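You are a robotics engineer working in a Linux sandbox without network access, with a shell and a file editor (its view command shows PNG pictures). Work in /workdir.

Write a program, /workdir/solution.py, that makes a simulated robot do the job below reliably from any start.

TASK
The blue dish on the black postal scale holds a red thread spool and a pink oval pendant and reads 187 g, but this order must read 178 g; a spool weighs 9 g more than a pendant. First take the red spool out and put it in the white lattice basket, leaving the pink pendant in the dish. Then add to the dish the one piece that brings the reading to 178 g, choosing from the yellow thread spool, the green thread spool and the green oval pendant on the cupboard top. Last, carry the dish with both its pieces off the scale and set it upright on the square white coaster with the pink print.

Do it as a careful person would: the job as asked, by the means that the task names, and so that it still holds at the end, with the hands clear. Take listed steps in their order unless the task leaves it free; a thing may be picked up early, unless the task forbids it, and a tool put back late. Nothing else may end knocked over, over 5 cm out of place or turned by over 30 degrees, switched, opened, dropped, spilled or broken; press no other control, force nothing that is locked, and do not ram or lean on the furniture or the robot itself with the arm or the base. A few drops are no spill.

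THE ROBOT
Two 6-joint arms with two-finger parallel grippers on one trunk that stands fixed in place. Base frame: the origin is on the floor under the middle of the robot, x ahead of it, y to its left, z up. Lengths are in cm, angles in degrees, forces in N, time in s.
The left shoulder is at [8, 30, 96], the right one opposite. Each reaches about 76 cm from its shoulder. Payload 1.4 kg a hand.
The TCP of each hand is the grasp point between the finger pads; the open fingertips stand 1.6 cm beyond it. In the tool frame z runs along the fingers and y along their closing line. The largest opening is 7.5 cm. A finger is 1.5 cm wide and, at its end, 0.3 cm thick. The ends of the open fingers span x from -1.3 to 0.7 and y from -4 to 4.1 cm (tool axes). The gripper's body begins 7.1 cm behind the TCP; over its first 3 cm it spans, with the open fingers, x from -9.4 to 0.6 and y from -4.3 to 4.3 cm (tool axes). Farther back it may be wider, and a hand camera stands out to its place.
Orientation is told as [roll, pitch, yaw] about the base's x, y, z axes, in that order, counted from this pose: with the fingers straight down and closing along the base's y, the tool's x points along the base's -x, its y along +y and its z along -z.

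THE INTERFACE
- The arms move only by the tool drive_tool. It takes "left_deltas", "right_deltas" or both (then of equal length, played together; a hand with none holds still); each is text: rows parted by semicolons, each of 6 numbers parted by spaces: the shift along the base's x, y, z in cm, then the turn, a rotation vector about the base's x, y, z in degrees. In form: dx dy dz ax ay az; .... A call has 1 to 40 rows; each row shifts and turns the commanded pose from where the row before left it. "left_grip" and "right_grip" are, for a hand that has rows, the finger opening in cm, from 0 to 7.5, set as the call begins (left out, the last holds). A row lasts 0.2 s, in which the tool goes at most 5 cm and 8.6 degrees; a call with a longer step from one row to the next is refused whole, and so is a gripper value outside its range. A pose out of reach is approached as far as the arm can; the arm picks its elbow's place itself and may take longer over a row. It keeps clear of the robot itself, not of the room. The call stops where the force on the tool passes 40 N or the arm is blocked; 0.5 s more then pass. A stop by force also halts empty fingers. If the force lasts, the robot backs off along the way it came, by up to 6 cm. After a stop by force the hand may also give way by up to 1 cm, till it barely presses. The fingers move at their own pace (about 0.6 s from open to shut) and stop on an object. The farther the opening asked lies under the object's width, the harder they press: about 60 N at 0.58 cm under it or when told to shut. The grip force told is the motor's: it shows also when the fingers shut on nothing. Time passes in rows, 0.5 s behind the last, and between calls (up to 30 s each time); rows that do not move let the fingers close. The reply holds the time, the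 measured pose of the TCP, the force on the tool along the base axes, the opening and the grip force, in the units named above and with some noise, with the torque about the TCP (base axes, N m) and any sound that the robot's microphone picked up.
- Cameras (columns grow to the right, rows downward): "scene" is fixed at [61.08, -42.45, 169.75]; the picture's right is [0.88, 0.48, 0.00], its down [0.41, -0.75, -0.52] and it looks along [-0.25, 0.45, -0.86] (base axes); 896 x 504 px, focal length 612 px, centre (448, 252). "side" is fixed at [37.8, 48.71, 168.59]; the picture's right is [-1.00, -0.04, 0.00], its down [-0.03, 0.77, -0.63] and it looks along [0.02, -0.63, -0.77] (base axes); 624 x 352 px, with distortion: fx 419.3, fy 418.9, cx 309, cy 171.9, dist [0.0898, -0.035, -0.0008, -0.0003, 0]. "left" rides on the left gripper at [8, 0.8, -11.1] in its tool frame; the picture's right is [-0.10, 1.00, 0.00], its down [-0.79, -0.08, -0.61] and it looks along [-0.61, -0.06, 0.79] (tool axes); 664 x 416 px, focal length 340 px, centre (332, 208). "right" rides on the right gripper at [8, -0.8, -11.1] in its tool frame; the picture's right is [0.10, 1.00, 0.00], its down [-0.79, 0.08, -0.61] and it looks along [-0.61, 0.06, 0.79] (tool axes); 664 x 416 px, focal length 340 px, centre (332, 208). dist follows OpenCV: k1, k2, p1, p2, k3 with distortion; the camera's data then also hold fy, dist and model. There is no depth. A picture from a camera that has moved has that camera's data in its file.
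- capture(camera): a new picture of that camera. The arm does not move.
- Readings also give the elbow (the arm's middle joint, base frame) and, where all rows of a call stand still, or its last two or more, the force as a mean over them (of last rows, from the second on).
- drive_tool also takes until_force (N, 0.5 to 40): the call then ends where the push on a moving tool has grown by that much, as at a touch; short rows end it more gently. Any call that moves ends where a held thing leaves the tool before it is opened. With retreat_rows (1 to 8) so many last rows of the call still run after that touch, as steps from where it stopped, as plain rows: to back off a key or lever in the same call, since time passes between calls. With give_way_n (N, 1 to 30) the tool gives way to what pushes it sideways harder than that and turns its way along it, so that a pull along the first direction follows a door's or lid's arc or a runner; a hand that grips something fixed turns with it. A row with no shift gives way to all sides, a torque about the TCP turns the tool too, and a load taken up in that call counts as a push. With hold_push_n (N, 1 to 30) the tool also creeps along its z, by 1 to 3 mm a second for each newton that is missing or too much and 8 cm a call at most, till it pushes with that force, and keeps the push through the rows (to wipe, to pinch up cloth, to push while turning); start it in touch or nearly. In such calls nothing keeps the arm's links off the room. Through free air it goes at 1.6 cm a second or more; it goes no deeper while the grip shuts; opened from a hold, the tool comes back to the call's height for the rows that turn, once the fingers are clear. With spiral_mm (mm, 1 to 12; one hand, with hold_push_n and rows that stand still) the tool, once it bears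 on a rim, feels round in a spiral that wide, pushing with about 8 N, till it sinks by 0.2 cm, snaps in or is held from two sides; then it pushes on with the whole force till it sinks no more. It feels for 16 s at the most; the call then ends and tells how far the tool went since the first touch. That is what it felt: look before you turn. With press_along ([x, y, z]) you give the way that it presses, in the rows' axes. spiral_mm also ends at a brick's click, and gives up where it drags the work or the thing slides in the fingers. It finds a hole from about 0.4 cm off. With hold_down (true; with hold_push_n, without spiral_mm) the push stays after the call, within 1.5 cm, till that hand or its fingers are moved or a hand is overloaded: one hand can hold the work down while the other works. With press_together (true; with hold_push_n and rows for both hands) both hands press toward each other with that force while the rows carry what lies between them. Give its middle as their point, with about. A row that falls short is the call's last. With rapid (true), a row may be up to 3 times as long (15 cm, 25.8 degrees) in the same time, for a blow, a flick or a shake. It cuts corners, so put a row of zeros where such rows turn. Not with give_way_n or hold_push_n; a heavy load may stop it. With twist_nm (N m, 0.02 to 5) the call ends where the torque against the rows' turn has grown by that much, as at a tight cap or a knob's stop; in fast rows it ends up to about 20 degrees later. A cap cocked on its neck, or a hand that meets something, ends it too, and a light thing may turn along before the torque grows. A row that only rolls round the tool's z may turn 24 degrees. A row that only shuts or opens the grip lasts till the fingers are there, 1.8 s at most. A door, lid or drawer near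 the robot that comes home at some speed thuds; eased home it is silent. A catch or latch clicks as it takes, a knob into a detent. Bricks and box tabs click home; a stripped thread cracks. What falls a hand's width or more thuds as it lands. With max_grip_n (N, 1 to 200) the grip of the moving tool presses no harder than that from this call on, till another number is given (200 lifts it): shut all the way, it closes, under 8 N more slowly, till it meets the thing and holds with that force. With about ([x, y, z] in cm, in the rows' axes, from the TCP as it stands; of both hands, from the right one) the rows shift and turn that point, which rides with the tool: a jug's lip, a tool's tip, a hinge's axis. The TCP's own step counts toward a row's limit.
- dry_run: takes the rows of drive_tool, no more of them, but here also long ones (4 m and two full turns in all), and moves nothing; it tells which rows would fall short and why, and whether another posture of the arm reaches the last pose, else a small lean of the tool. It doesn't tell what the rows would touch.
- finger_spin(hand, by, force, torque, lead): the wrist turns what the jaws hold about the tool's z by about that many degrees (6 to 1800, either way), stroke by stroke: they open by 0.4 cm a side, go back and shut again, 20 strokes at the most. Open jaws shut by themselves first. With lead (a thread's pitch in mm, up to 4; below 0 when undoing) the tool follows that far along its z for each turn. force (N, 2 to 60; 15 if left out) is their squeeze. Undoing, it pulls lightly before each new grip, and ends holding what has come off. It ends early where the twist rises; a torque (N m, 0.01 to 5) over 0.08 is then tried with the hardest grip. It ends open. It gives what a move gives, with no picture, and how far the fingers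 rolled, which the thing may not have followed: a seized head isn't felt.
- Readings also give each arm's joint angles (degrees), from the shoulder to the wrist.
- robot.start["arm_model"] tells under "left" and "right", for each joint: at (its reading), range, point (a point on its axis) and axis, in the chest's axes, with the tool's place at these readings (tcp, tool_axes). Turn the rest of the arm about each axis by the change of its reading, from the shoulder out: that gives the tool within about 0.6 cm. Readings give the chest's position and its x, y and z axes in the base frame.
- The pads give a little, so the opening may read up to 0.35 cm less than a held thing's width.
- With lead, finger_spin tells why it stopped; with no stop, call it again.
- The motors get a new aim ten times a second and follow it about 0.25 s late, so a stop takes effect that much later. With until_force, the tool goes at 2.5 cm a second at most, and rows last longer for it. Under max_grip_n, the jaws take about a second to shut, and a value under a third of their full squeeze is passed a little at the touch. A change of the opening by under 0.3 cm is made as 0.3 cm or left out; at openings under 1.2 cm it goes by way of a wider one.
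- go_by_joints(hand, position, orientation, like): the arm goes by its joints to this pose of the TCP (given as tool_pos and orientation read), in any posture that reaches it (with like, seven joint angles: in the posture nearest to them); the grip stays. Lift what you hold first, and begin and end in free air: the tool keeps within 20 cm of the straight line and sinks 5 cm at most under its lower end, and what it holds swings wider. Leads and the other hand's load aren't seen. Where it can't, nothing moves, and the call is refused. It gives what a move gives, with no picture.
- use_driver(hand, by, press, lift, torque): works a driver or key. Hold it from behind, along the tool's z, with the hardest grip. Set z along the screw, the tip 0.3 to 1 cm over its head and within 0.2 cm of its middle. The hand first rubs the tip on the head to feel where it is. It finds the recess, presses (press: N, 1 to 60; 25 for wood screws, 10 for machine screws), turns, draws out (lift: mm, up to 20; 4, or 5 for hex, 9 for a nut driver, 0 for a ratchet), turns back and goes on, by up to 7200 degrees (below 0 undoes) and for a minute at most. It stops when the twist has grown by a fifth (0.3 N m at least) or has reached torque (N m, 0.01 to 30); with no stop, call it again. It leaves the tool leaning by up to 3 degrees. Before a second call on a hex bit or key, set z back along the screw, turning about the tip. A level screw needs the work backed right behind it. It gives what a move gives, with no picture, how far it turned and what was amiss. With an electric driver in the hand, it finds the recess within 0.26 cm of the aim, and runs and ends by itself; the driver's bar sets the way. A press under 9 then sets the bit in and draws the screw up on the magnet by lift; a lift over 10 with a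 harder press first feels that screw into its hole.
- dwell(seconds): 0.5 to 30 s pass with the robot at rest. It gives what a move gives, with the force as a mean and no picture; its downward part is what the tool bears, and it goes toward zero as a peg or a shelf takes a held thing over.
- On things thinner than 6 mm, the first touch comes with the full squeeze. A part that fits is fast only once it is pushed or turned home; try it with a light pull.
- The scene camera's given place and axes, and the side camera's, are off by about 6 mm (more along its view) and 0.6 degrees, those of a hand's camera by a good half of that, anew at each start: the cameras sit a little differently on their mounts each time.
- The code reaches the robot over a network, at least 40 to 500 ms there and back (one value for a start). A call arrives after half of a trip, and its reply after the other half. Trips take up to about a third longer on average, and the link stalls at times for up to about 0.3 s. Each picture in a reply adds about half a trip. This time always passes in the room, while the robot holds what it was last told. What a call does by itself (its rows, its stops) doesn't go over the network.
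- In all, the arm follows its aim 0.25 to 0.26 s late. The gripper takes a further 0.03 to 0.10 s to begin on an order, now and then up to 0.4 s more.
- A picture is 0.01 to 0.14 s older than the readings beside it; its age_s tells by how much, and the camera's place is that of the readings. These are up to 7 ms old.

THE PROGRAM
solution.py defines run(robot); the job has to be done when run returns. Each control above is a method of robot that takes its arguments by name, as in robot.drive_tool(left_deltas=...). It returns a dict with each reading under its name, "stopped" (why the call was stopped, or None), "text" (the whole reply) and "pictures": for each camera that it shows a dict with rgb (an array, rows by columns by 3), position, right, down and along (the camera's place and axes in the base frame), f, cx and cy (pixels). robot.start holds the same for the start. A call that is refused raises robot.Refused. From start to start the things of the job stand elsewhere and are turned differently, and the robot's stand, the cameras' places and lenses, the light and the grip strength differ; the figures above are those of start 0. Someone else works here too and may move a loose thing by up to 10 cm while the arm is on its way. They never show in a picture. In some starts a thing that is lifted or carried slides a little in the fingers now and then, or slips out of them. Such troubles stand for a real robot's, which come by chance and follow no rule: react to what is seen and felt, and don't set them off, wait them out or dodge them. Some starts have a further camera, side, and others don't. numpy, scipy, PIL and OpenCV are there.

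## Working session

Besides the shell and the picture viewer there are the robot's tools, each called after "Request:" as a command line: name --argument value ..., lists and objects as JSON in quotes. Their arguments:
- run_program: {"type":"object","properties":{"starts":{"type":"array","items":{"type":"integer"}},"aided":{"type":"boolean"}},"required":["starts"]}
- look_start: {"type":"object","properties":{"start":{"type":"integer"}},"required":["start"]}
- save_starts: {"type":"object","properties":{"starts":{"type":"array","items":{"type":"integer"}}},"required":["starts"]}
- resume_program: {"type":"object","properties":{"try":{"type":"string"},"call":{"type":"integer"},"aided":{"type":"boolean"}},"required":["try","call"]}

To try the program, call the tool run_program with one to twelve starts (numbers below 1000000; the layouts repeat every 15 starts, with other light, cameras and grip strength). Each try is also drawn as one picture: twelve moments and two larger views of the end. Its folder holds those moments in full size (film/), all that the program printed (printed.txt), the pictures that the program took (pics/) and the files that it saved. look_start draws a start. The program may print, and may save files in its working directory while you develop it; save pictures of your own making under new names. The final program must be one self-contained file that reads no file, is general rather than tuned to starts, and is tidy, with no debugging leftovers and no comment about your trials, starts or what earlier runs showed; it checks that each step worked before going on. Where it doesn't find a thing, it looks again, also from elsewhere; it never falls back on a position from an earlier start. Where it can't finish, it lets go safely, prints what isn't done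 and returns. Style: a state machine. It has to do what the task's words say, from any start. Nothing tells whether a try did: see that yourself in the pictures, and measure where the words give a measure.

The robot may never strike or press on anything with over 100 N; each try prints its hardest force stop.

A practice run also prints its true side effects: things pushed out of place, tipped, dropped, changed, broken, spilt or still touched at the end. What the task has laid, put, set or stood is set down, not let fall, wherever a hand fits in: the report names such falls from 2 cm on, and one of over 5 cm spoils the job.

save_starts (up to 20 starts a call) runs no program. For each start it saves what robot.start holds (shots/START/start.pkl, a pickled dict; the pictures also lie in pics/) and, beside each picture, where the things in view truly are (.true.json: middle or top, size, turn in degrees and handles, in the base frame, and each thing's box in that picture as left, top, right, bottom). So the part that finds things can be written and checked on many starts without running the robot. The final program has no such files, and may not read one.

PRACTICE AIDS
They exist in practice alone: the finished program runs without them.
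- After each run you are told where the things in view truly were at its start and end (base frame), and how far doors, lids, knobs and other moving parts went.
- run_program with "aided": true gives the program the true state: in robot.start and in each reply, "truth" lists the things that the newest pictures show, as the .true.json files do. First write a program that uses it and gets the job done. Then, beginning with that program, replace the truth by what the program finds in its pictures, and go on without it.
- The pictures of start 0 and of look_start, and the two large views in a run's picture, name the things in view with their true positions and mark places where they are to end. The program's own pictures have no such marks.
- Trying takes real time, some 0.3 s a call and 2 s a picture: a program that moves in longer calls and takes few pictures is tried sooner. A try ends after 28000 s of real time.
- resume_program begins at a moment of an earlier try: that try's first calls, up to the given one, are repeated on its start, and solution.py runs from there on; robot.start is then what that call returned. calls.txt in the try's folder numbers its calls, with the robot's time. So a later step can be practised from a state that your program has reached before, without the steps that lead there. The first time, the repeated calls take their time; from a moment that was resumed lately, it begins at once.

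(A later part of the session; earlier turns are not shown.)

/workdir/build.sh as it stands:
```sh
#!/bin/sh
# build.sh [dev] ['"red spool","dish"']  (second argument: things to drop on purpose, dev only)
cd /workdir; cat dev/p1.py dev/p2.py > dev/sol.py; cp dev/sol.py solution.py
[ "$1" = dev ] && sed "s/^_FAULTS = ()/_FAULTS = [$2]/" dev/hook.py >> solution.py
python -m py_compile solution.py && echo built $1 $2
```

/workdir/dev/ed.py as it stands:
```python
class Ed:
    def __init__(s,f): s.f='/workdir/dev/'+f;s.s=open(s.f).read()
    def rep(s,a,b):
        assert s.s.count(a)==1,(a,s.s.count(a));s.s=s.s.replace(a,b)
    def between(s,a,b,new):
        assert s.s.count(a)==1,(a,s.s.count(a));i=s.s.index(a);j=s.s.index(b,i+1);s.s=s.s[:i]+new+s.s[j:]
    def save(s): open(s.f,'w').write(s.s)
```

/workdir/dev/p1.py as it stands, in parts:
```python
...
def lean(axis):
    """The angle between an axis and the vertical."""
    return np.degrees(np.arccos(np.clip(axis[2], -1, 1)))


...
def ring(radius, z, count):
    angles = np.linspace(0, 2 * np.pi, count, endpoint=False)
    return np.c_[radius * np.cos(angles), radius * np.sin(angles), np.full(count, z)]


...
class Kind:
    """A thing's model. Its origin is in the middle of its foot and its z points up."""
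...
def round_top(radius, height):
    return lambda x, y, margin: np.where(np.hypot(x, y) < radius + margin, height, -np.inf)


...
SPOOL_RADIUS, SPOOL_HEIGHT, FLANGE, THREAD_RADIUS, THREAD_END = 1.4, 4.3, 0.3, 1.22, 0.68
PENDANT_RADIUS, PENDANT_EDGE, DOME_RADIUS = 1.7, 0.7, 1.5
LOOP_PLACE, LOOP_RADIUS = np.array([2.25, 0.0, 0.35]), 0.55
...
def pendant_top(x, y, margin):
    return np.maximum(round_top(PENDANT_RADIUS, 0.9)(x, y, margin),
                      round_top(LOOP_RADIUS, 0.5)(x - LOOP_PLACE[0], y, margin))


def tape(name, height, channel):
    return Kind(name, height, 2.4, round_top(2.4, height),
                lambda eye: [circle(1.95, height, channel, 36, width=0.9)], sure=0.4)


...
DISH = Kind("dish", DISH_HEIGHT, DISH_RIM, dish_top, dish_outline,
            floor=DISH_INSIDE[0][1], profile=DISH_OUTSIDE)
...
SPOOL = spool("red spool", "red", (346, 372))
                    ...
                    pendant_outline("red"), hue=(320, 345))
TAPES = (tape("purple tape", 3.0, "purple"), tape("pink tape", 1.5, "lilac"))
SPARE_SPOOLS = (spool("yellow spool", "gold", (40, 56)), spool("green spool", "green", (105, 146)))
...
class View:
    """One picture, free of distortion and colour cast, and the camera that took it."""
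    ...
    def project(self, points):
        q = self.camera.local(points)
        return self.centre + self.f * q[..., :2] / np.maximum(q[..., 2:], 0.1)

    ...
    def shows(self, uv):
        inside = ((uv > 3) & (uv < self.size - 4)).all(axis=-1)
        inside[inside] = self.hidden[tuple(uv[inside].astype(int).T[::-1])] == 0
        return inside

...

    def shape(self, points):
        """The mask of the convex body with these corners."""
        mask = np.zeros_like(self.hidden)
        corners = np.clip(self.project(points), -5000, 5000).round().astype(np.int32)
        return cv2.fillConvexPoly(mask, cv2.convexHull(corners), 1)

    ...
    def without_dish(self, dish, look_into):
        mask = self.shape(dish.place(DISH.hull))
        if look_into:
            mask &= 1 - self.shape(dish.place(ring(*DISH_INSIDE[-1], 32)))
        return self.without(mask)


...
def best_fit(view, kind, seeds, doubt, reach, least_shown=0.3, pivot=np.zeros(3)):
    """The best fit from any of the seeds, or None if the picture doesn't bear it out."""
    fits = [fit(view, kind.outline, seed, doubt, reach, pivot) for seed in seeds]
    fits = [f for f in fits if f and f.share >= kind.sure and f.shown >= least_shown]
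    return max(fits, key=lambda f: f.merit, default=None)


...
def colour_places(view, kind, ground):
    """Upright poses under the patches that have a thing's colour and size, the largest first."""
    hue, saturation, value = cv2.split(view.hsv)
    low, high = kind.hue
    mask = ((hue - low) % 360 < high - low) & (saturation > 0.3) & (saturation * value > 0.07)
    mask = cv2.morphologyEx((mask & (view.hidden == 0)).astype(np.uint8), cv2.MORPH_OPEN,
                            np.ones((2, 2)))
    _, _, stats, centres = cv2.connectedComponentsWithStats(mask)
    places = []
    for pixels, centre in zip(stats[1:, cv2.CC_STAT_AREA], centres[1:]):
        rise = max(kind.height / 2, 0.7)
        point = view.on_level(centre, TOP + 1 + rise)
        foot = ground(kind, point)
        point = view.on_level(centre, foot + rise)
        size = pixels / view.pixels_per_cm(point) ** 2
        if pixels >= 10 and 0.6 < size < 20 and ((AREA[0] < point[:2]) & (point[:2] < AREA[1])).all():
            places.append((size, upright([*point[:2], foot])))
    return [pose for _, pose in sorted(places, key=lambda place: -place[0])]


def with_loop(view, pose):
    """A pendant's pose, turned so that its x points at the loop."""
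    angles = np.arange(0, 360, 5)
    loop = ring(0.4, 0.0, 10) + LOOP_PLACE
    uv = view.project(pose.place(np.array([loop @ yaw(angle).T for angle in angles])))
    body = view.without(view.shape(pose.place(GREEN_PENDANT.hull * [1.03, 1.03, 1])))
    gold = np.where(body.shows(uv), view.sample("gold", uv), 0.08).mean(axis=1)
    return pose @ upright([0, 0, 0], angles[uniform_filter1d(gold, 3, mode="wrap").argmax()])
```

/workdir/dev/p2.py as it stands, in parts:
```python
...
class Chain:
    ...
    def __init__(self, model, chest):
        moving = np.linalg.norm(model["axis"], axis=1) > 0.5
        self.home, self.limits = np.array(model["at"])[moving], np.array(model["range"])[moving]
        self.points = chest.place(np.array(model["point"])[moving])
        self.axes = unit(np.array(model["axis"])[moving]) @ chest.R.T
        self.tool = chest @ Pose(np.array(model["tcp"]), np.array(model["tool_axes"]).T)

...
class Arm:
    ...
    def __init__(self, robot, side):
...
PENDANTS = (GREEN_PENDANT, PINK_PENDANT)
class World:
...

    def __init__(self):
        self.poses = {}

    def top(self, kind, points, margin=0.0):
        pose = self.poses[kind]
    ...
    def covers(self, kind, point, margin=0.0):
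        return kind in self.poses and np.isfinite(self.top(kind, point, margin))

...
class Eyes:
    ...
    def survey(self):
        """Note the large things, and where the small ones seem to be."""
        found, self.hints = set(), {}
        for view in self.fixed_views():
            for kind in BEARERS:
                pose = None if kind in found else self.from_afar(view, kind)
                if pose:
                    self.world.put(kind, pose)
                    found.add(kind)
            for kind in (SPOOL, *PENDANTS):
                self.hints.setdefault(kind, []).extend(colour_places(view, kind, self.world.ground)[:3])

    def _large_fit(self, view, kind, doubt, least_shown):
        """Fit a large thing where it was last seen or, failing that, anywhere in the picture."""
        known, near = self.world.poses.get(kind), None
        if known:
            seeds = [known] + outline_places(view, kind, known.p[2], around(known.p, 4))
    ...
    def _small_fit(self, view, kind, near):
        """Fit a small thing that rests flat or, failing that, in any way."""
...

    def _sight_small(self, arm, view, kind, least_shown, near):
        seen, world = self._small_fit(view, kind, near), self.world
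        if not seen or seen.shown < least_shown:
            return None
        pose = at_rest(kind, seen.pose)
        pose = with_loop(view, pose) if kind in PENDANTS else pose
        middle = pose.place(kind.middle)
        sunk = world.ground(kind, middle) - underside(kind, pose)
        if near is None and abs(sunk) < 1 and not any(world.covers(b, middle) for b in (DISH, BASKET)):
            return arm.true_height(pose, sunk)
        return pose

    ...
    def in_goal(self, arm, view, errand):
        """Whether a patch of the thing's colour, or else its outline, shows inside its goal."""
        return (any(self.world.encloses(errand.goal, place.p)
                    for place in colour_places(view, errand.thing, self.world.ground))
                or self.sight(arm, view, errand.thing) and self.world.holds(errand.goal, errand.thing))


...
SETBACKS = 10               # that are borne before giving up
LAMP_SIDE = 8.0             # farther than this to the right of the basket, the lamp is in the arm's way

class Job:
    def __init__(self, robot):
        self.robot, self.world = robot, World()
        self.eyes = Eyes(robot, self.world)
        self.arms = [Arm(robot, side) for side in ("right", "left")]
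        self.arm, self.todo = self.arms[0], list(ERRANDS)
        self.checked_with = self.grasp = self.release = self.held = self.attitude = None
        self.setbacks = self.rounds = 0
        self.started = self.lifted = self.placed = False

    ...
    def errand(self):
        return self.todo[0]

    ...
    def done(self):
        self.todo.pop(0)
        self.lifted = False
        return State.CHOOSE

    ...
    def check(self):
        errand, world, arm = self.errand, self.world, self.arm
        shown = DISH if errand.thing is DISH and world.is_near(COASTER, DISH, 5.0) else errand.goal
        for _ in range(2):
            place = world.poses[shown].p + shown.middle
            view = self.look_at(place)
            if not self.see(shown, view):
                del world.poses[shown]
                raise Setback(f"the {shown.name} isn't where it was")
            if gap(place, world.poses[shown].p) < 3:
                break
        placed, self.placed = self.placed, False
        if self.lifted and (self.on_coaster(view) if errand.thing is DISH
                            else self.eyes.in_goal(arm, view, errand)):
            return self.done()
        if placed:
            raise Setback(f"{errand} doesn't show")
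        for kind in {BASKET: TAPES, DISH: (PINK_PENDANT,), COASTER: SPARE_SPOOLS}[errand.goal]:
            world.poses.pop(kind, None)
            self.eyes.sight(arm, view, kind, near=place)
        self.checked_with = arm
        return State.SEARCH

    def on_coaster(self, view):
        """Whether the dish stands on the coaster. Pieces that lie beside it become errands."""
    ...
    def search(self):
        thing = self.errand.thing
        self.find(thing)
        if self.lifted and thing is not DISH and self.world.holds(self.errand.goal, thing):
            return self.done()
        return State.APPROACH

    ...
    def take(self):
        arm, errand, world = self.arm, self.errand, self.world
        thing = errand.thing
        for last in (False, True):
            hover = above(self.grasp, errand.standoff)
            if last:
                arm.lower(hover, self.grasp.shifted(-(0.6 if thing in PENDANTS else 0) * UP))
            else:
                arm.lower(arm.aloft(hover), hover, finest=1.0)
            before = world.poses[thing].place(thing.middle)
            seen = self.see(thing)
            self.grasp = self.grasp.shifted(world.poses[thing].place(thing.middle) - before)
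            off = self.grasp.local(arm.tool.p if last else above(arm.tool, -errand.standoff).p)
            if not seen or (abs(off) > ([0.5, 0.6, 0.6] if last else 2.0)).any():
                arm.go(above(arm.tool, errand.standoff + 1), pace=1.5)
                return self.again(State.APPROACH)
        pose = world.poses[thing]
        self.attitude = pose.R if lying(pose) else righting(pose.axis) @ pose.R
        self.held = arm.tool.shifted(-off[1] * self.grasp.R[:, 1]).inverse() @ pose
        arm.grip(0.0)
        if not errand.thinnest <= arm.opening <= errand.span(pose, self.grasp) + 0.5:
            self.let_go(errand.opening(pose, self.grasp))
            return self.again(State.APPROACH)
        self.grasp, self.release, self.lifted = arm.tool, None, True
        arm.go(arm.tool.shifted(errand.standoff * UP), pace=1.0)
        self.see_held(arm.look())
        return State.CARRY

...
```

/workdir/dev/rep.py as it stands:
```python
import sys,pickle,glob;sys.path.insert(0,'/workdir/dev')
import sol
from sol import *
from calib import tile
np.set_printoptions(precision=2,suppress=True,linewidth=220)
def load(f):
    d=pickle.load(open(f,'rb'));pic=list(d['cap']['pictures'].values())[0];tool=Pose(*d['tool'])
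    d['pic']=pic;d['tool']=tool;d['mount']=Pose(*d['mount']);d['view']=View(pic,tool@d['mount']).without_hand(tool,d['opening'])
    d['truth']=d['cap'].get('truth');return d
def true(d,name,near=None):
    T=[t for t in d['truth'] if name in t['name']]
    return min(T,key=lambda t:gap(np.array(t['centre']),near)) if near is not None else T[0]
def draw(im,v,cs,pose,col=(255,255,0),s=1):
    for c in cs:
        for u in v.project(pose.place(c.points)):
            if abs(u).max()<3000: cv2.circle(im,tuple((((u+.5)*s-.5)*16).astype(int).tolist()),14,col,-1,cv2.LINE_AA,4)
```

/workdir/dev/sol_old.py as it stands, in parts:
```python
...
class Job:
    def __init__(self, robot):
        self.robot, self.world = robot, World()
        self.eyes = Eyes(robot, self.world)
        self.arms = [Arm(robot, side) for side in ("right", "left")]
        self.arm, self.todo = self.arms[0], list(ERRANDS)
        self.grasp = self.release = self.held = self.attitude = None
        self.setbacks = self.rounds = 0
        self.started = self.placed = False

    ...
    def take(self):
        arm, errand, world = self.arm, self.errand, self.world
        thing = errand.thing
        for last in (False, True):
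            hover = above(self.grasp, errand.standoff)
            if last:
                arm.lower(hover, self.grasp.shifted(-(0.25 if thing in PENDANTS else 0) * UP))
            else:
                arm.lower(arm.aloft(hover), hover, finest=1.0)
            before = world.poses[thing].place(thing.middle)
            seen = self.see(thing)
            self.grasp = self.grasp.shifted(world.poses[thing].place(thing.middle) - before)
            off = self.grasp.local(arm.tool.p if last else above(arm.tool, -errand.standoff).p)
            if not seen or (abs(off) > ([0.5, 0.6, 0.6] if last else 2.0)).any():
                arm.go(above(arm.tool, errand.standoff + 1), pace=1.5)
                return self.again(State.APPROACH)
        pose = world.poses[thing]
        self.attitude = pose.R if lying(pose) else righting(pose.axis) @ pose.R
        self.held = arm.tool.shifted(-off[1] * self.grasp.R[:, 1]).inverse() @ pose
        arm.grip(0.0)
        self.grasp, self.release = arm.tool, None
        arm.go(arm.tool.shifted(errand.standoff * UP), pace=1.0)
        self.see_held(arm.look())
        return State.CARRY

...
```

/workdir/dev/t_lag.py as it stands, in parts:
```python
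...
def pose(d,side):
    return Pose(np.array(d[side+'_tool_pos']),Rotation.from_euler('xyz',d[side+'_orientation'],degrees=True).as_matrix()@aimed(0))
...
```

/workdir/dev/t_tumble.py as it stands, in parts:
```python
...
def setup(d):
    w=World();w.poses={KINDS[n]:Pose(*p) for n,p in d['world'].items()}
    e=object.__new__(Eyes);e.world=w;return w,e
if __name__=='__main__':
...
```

View /tmp/m.png

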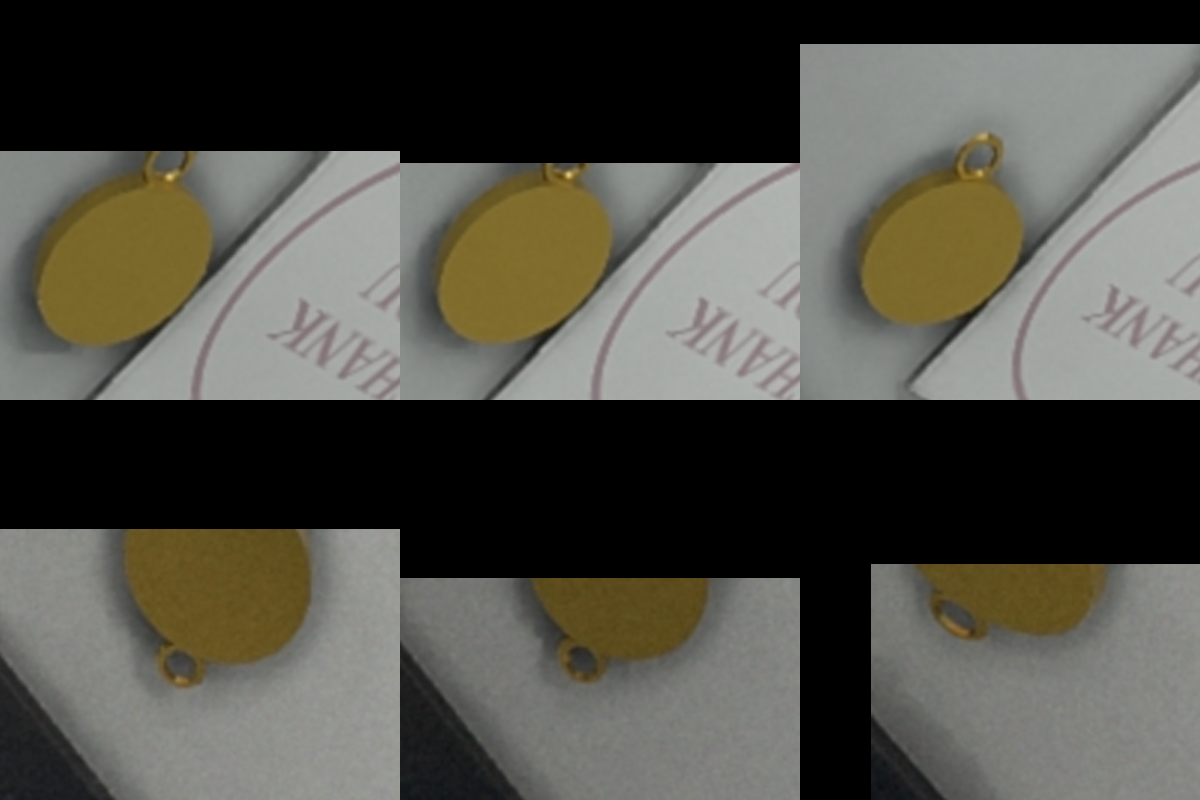

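```bash
cd /workdir/dev && python - <<'EOF'
from ed import Ed
e=Ed('p1.py')
e.rep('''TAPES = (tape(''','''PENDANT_BACK = Kind("pendant that lies face down", PENDANT_HEIGHT, PENDANT_RADIUS, pendant_top,
                    partial(silhouette, PENDANT_RADIUS, PENDANT_HEIGHT - PENDANT_EDGE, PENDANT_HEIGHT,
                            "gold", 48), hue=(34, 56), sure=0.7)
TAPES = (tape(''')
e.rep('PENDANT_RADIUS, PENDANT_EDGE, DOME_RADIUS = 1.7, 0.7, 1.5','PENDANT_RADIUS, PENDANT_EDGE, PENDANT_HEIGHT, DOME_RADIUS = 1.7, 0.7, 0.9, 1.5')
e.rep('round_top(PENDANT_RADIUS, 0.9)','round_top(PENDANT_RADIUS, PENDANT_HEIGHT)')
e.between('''    hue, saturation, value = cv2.split(view.hsv)''','''    _, _, stats, centres''','''    mask = cv2.morphologyEx(view.coloured(kind.hue), cv2.MORPH_OPEN, np.ones((2, 2)))
''')
e.rep('''    def shape(self, points):''','''    def coloured(self, hues):
        """The mask of what has a hue in this range."""
        hue, saturation, value = cv2.split(self.hsv)
        return (((hue - hues[0]) % 360 < hues[1] - hues[0]) & (saturation > 0.3)
                & (saturation * value > 0.07) & (self.hidden == 0)).astype(np.uint8)

    def shape(self, points):''')
e.rep('''def with_loop(view, pose):''','''def face_down_pendant(view, ground):
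    """The sighting of a disc of a pendant's size that is gold all over, or None."""
    gold = view.coloured(PENDANT_BACK.hue)
    for place in colour_places(view, PENDANT_BACK, ground)[:4]:
        for rise, tilt in ((0.25, 2), (0.7, 12)):
            seen = best_fit(view, PENDANT_BACK, [place], [2, 2, rise, tilt, tilt, 20], 0.7)
            if seen:
                face = view.shape(seen.pose.place(ring(1.3, PENDANT_HEIGHT, 12))) & (view.hidden == 0)
                if (gold & face).sum() > 0.9 * face.sum():
                    return seen
    return None


def with_loop(view, pose):''')
e.save()
e=Ed('p2.py')
e.rep('''    def __init__(self):
        self.poses = {}
''','''    def __init__(self):
        self.poses = {}
        self.handled = set()        # the things that have been lifted
''')
e.rep('''        seen, world = self._small_fit(view, kind, near), self.world
''','''        seen, world = self._small_fit(view, kind, near), self.world
        if not seen and kind in PENDANTS and kind in world.handled:
            seen = face_down_pendant(view, world.ground)
''')
e.rep('''            for kind in (SPOOL, *PENDANTS):
                self.hints.setdefault(kind, []).extend(colour_places(view, kind, self.world.ground)[:3])
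''','''            for kind in (SPOOL, *PENDANTS):
                places = colour_places(view, kind, self.world.ground)[:3]
                if kind in PENDANTS and kind in self.world.handled:
                    back = face_down_pendant(view, self.world.ground)
                    places = [back.pose] + places if back else places
                self.hints.setdefault(kind, []).extend(places)
''')
e.rep("self.started = self.lifted = self.placed = False","self.started = self.placed = False")
e.rep('''        self.todo.pop(0)
        self.lifted = False
''','''        self.todo.pop(0)
''')
e.rep('''        if self.lifted and (self.on_coaster(view) if errand.thing is DISH
                            else self.eyes.in_goal(arm, view, errand)):
''','''        if errand.thing in world.handled and (self.on_coaster(view) if errand.thing is DISH
                                              else self.eyes.in_goal(arm, view, errand)):
''')
e.rep('if self.lifted and thing is not DISH and','if thing in self.world.handled and thing is not DISH and')
e.rep('''        self.grasp, self.release, self.lifted = arm.tool, None, True
''','''        self.grasp, self.release = arm.tool, None
        world.handled.add(thing)
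''')
e.save()
EOF
cd .. && ./build.sh dev '"green pendant","red spool"' && cd dev && cat > t_back.py <<'EOF'
from t_tumble import *
import json
from PIL import Image
fp=0;n=0
for r in sys.argv[1:]:
  for f in sorted(glob.glob('/workdir/runs/%s/v*.pkl'%r))[:45]:
    d=load(f);w,e=setup(d)
    if DISH not in w.poses: continue
    v=d['view'].without_dish(w.poses[DISH],True);s=face_down_pendant(v,w.ground);n+=1
    T=[t for t in d['truth'] or [] if 'green resin' in t['name'] and t['tilt']>90]
    vis=T and v.shows(v.project(np.array([T[0]['centre']])))[0]
    if s or vis: print(f[14:],bool(vis),*((s.pose.p,'lean %.0f share %.2f shown %.2f'%(lean(s.pose.axis),s.share,s.shown)) if s else ('NONE',)))
print(n)
EOF
python t_back.py 012_start25 012_start26 '011_*'; ls ../runs/012_start25/pics | head -40 | tr '\n' ' '
```

```text
built dev "green pendant","red spool"
012_start25/v003_right.pkl False [ 60.54 -22.69  85.42] lean 22 share 0.79 shown 0.90
012_start25/v004_right.pkl False [40.76 23.87 84.99] lean 1 share 0.74 shown 0.40
012_start25/v011_right.pkl False [ 62.34 -22.4   85.32] lean 19 share 0.81 shown 0.88
012_start25/v021_left.pkl True [53.47 10.85 84.44] lean 2 share 0.96 shown 1.00
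012_start25/v022_left.pkl True [53.34 10.61 84.6 ] lean 2 share 0.96 shown 1.00
012_start25/v023_left.pkl True [53.55 11.36 84.35] lean 3 share 0.98 shown 1.00
012_start25/v024_right.pkl True NONE
012_start25/v025_left.pkl True [53.41 12.27 84.3 ] lean 5 share 0.92 shown 1.00
012_start25/v026_left.pkl True [52.71 10.35 84.39] lean 3 share 0.96 shown 1.00
012_start25/v027_left.pkl True [52.58 11.58 84.48] lean 5 share 0.75 shown 1.00
012_start25/v028_left.pkl False [ 62.8  -30.72  84.93] lean 13 share 0.81 shown 0.56
012_start25/v033_left.pkl True [53.43 10.84 84.48] lean 2 share 0.98 shown 1.00
012_start25/v034_left.pkl True [53.36 10.62 84.53] lean 1 share 0.98 shown 0.90
012_start25/v035_left.pkl True [53.51 11.42 84.3 ] lean 3 share 0.98 shown 1.00
012_start25/v036_right.pkl True NONE
012_start25/v037_left.pkl True [53.43 12.36 84.3 ] lean 6 share 0.90 shown 1.00
012_start25/v038_left.pkl True [52.64 10.37 84.43] lean 4 share 0.94 shown 1.00
012_start25/v039_left.pkl True [52.58 11.53 84.44] lean 5 share 0.77 shown 1.00
012_start25/v040_left.pkl False [ 62.59 -30.49  84.93] lean 16 share 0.79 shown 0.60
012_start25/v045_left.pkl True [53.42 10.87 84.46] lean 2 share 0.98 shown 1.00
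012_start25/v046_left.pkl True [53.32 10.57 84.55] lean 1 share 0.96 shown 1.00
012_start25/v047_left.pkl True [53.52 11.35 84.31] lean 3 share 0.96 shown 1.00
012_start25/v048_right.pkl True NONE
012_start25/v049_left.pkl True [53.46 12.24 84.3 ] lean 5 share 0.90 shown 1.00
012_start25/v050_left.pkl True [52.63 10.36 84.41] lean 4 share 0.92 shown 1.00
012_start25/v051_left.pkl True [52.52 11.57 84.5 ] lean 5 share 0.77 shown 1.00
012_start25/v052_left.pkl False [ 62.87 -30.6   85.01] lean 1 share 0.77 shown 0.54
012_start26/v004_right.pkl False [42.17 26.56 85.15] lean 21 share 0.73 shown 0.62
012_start26/v011_right.pkl False [ 62.29 -22.91  84.81] lean 20 share 0.90 shown 0.60
012_start26/v012_right.pkl False [41.93 26.45 85.15] lean 21 share 0.71 shown 0.71
012_start26/v013_right.pkl False [42.16 25.35 84.84] lean 15 share 0.71 shown 0.73
012_start26/v020_right.pkl True [44.96 12.37 84.61] lean 2 share 0.88 shown 1.00
012_start26/v021_right.pkl True [44.65 12.15 84.75] lean 1 share 0.96 shown 1.00
012_start26/v022_right.pkl True [45.16 12.3  84.69] lean 2 share 0.98 shown 1.00
012_start26/v023_left.pkl True NONE
012_start26/v024_right.pkl False [45.34 11.46 84.95] lean 4 share 0.86 shown 0.58
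012_start26/v025_left.pkl True NONE
012_start26/v026_left.pkl True [45.04 11.64 84.79] lean 1 share 1.00 shown 1.00
012_start26/v027_left.pkl True [44.47 11.76 84.55] lean 2 share 1.00 shown 1.00
012_start26/v028_left.pkl False [ 64.07 -30.55  85.03] lean 1 share 0.74 shown 0.40
012_start26/v029_left.pkl True [43.63 11.86 84.39] lean 3 share 1.00 shown 1.00
012_start26/v033_left.pkl True [44.6  11.87 84.52] lean 1 share 1.00 shown 1.00
012_start26/v035_left.pkl True [44.23 12.06 84.73] lean 0 share 1.00 shown 0.58
012_start26/v036_right.pkl True [45.38 11.53 84.88] lean 3 share 0.90 shown 0.62
012_start26/v037_left.pkl True NONE
012_start26/v038_left.pkl True [44.87 11.46 84.63] lean 2 share 0.92 shown 1.00
012_start26/v039_left.pkl True [44.31 11.65 84.53] lean 2 share 1.00 shown 1.00
012_start26/v040_left.pkl False [ 63.78 -30.46  85.03] lean 12 share 0.76 shown 0.35
012_start26/v041_left.pkl True [43.68 11.57 84.44] lean 3 share 1.00 shown 1.00
012_start26/v045_left.pkl True [44.6  11.86 84.57] lean 2 share 0.96 shown 1.00
012_start26/v046_left.pkl False [ 65.23 -21.48  85.35] lean 21 share 0.75 shown 0.83
012_start26/v047_left.pkl True [44.28 12.01 84.7 ] lean 1 share 1.00 shown 0.65
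012_start26/v048_right.pkl False [45.33 11.43 84.96] lean 4 share 0.93 shown 0.58
012_start26/v049_left.pkl True NONE
012_start26/v050_left.pkl True [44.88 11.48 84.64] lean 2 share 0.96 shown 1.00
012_start26/v051_left.pkl True [44.36 11.58 84.49] lean 3 share 1.00 shown 1.00
012_start26/v052_left.pkl False [ 63.67 -30.47  85.03] lean 10 share 0.80 shown 0.42
012_start26/v053_left.pkl True [43.72 11.57 84.45] lean 3 share 1.00 shown 1.00
011_start34/v003_right.pkl False [ 61.77 -27.78  85.5 ] lean 17 share 0.73 shown 1.00
011_start34/v004_right.pkl False [41.45 20.01 85.01] lean 1 share 0.76 shown 0.35
011_start34/v010_right.pkl False [ 63.01 -34.33  85.01] lean 2 share 0.75 shown 0.67
011_start34/v011_right.pkl False [ 62.93 -34.16  85.02] lean 1 share 0.75 shown 0.58
011_start34/v017_right.pkl False [41.72 19.92 85.02] lean 0 share 0.74 shown 0.40
135
000_left.json 000_left.png 000_right.json 000_right.png 000_scene.json 000_scene.png 000_side.json 000_side.png 007_scene.json 007_scene.png 008_side.json 008_side.png 012_right.json 012_right.png 014_right.json 014_right.png 016_right.json 016_right.png 022_right.json 022_right.png 028_right.json 028_right.png 032_right.json 032_right.png 037_right.json 037_right.png 043_right.json 043_right.png 056_right.json 056_right.png 063_left.json 063_left.png 065_left.json 065_left.png 067_left.json 067_left.png 075_left.json 075_left.png 084_left.json 084_left.png 
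```

```bash
cd /workdir/dev && python - <<'EOF'
from ed import Ed
e=Ed('p1.py')
e.between('def face_down_pendant(view, ground):','def with_loop','''def face_down_pendant(view, ground):
    """The sighting of a disc of a pendant's size that is gold all over and not beyond, or None."""
    gold = view.coloured(PENDANT_BACK.hue)
    for place in colour_places(view, PENDANT_BACK, ground)[:5]:
        for rise, tilt in ((0.25, 2), (0.7, 12)):
            seen = best_fit(view, PENDANT_BACK, [place], [2, 2, rise, tilt, tilt, 20], 0.7, 0.5)
            if seen:
                disc, beyond = (view.shape(seen.pose.place(PENDANT_BACK.hull * [size, size, 1]))
                                & (view.hidden == 0) for size in (1.0, 1.7))
                if gold[disc > 0].mean() > 0.8 and gold[beyond > disc].mean() < 0.15:
                    return seen
    return None


''')
e.rep('hue=(34, 56), sure=0.7)','hue=(34, 56), sure=0.8)')
e.save()
e=Ed('p2.py')
e.rep('LAMP_SIDE = 8.0 ','LAMP_SIDE = 6.0 ')
e.save()
EOF
cd .. && ./build.sh dev '"green pendant","red spool"' && cd dev && python t_back.py 012_start25 012_start26 '011_*' '010_*' '009_*' | awk '$2=="False" || /NONE/ || NF==1'; cat > t_tmp.py <<'EOF'
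from t_tumble import *
import json
from PIL import Image
for r in ['012_start25','012_start26','012_start24','012_start27']:
  d=load(sorted(glob.glob('/workdir/runs/%s/v*.pkl'%r))[12]);w,e=setup(d)
  for f in sorted(glob.glob('/workdir/runs/%s/pics/*_s*.png'%r))[2:8]:
    p=json.load(open(f[:-3]+'json'));p['rgb']=np.array(Image.open(f).convert('RGB'));v=View(p);s=face_down_pendant(v,w.ground)
    print(f[14:],*((s.pose.p,'%.2f'%s.share) if s else ('NONE',)),[c.p[:2].round() for c in colour_places(v,PENDANT_BACK,w.ground)][:5])
EOF
python t_tmp.py | sed 's/array//g'
```

```text
built dev "green pendant","red spool"
012_start25/v011_right.pkl False [ 62.34 -22.4   85.32] lean 19 share 0.81 shown 0.88
012_start25/v024_right.pkl True NONE
012_start25/v028_left.pkl False [ 62.8  -30.72  84.93] lean 13 share 0.81 shown 0.56
012_start25/v036_right.pkl True NONE
012_start25/v048_right.pkl True NONE
012_start25/v052_left.pkl False [ 62.6  -31.12  84.99] lean 22 share 0.83 shown 0.62
012_start26/v011_right.pkl False [ 62.29 -22.91  84.81] lean 20 share 0.90 shown 0.60
012_start26/v023_left.pkl True NONE
012_start26/v024_right.pkl False [45.34 11.46 84.95] lean 4 share 0.86 shown 0.58
012_start26/v025_left.pkl True NONE
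012_start26/v037_left.pkl True NONE
012_start26/v048_right.pkl False [45.33 11.43 84.96] lean 4 share 0.93 shown 0.58
012_start26/v049_left.pkl True NONE
009_start10/v003_right.pkl False [ 60.57 -22.71  85.38] lean 22 share 0.82 shown 0.83
009_start10/v012_right.pkl False [ 62.41 -22.52  85.19] lean 18 share 0.87 shown 0.79
009_start10/v017_right.pkl False [ 62.94 -22.46  85.37] lean 16 share 0.82 shown 0.83
009_start10/v025_right.pkl False [ 63.01 -22.36  85.17] lean 17 share 0.95 shown 0.77
009_start10/v029_right.pkl False [ 62.87 -22.52  85.26] lean 18 share 0.92 shown 0.79
009_start21/v003_right.pkl False [ 62.37 -22.01  85.18] lean 20 share 0.89 shown 0.79
009_start21/v012_right.pkl False [ 61.76 -21.94  85.29] lean 21 share 0.80 shown 0.83
009_start21/v016_right.pkl False [40.5  25.07 85.07] lean 17 share 0.92 shown 0.50
009_start21/v019_right.pkl False [ 62.1  -22.08  85.32] lean 20 share 0.80 shown 0.85
009_start21/v022_right.pkl False [40.13 25.41 85.08] lean 18 share 0.88 shown 0.54
009_start21/v025_right.pkl False [ 62.35 -22.03  85.16] lean 20 share 0.82 shown 0.79
009_start21/v033_right.pkl False [ 62.39 -21.47  85.27] lean 9 share 0.89 shown 0.77
009_start21/v037_right.pkl False [ 62.06 -22.09  85.3 ] lean 20 share 0.85 shown 0.83
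225
012_start25/pics/007_scene.png NONE [([ 62., -24.]), ([41., 22.])]
012_start25/pics/008_side.png NONE [([ 64., -21.]), ([40., 23.]), ([ 62., -25.])]
012_start25/pics/099_scene.png [53.03 11.49 84.89] 1.00 [([53., 11.]), ([ 62., -24.]), ([41., 22.])]
012_start25/pics/100_side.png [53.12 11.16 84.67] 1.00 [([ 64., -21.]), ([53., 12.]), ([40., 23.]), ([ 62., -25.])]
012_start25/pics/136_scene.png [53.03 11.51 84.89] 1.00 [([53., 11.]), ([ 62., -24.]), ([41., 22.])]
012_start25/pics/137_side.png [53.22 11.2  84.68] 1.00 [([ 64., -21.]), ([53., 12.]), ([40., 23.]), ([ 62., -26.])]
012_start26/pics/007_scene.png NONE [([ 64., -22.]), ([40., 23.])]
012_start26/pics/008_side.png NONE [([41., 23.])]
012_start26/pics/098_scene.png [43.55 10.51 84.88] 1.00 [([ 64., -22.]), ([44., 11.]), ([40., 23.])]
012_start26/pics/099_side.png [44.25 11.6  84.91] 1.00 [([45., 11.]), ([41., 23.])]
012_start26/pics/139_scene.png [43.55 10.51 84.88] 1.00 [([ 64., -22.]), ([44., 11.]), ([40., 23.])]
012_start26/pics/140_side.png [44.25 11.58 84.91] 1.00 [([45., 11.]), ([41., 23.])]
012_start24/pics/007_scene.png NONE [([ 69., -26.]), ([45., 19.])]
012_start24/pics/008_side.png NONE [([ 69., -26.]), ([45., 18.])]
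012_start24/pics/112_scene.png NONE [([ 69., -26.]), ([45., 19.])]
012_start24/pics/113_side.png NONE [([ 69., -26.]), ([45., 18.])]
012_start24/pics/162_scene.png NONE [([ 69., -26.]), ([45., 19.])]
012_start24/pics/163_side.png NONE [([ 69., -26.]), ([45., 18.])]
012_start27/pics/007_scene.png NONE [([ 64., -22.]), ([40., 23.])]
012_start27/pics/008_side.png NONE [([42., 24.])]
012_start27/pics/118_scene.png NONE [([ 64., -22.]), ([40., 23.])]
012_start27/pics/119_side.png NONE [([42., 24.])]
012_start27/pics/200_scene.png NONE [([ 64., -22.]), ([40., 23.])]
012_start27/pics/201_side.png NONE [([42., 24.]), ([57., 12.])]
```

```bash
cd /workdir/dev && python - <<'EOF'
from ed import Ed
e=Ed('p1.py')
e.between('def face_down_pendant(view, ground):','def with_loop','')
e.save()
e=Ed('p2.py')
e.rep('''    def _sight_small(''','''    def _face_down(self, view, kind):
        """A pendant that was handled may show its back: a disc that is gold, with no gold round it."""
        if kind not in PENDANTS or kind not in self.world.handled:
            return None
        gold = view.coloured(PENDANT_BACK.hue)
        for place in colour_places(view, PENDANT_BACK, self.world.ground)[:5]:
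            rise, tilt = (0.7, 12) if self.world.covers(DISH, place.p) else (0.25, 1.5)
            seen = best_fit(view, PENDANT_BACK, [place], [2, 2, rise, tilt, tilt, 20], 0.7, 0.55)
            if seen:
                disc, beyond = (view.shape(seen.pose.place(PENDANT_BACK.hull * [size, size, 1]))
                                & (view.hidden == 0) for size in (1.0, 1.7))
                if gold[disc > 0].mean() > 0.8 and gold[beyond > disc].mean() < 0.15:
                    return seen
        return None

    def _sight_small(''')
e.rep('''        seen, world = self._small_fit(view, kind, near), self.world
        if not seen and kind in PENDANTS and kind in world.handled:
            seen = face_down_pendant(view, world.ground)
''','''        seen, world = self._small_fit(view, kind, near) or self._face_down(view, kind), self.world
''')
e.rep('''                places = colour_places(view, kind, self.world.ground)[:3]
                if kind in PENDANTS and kind in self.world.handled:
                    back = face_down_pendant(view, self.world.ground)
                    places = [back.pose] + places if back else places
                self.hints.setdefault(kind, []).extend(places)
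''','''                back = self._face_down(view, kind)
                places = colour_places(view, kind, self.world.ground)[:3]
                self.hints.setdefault(kind, []).extend(places + [back.pose] if back else places)
''')
e.save()
EOF
sed -i 's/s=face_down_pendant(v,w.ground)/w.handled={GREEN_PENDANT};s=e._face_down(v,GREEN_PENDANT)/' t_back.py t_tmp.py; sed -i 's/e.world=w;/e.world=w;e.hints={};/' t_tumble.py
cd .. && ./build.sh dev '"green pendant","red spool"' && cd dev && python t_back.py 012_start25 012_start26 '011_*' '010_*' '009_*' | awk '$2=="False" || /NONE/ || NF==1'; python t_tmp.py | grep -v NONE | cut -c1-80
```

```text
built dev "green pendant","red spool"
012_start25/v024_right.pkl True NONE
012_start25/v025_left.pkl True NONE
012_start25/v027_left.pkl True NONE
012_start25/v036_right.pkl True NONE
012_start25/v037_left.pkl True NONE
012_start25/v048_right.pkl True NONE
012_start25/v049_left.pkl True NONE
012_start25/v051_left.pkl True NONE
012_start26/v023_left.pkl True NONE
012_start26/v025_left.pkl True NONE
012_start26/v037_left.pkl True NONE
012_start26/v049_left.pkl True NONE
225
012_start25/pics/099_scene.png [52.99 11.45 84.89] 1.00 [array([53., 11.]), arra
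012_start25/pics/136_scene.png [53.02 11.5  84.89] 1.00 [array([53., 11.]), arra
012_start26/pics/098_scene.png [43.55 10.5  84.88] 1.00 [array([ 64., -22.]), ar
012_start26/pics/099_side.png [44.24 11.61 84.91] 1.00 [array([45., 11.]), array
012_start26/pics/139_scene.png [43.55 10.5  84.89] 1.00 [array([ 64., -22.]), ar
012_start26/pics/140_side.png [44.24 11.58 84.91] 1.00 [array([45., 11.]), array
```

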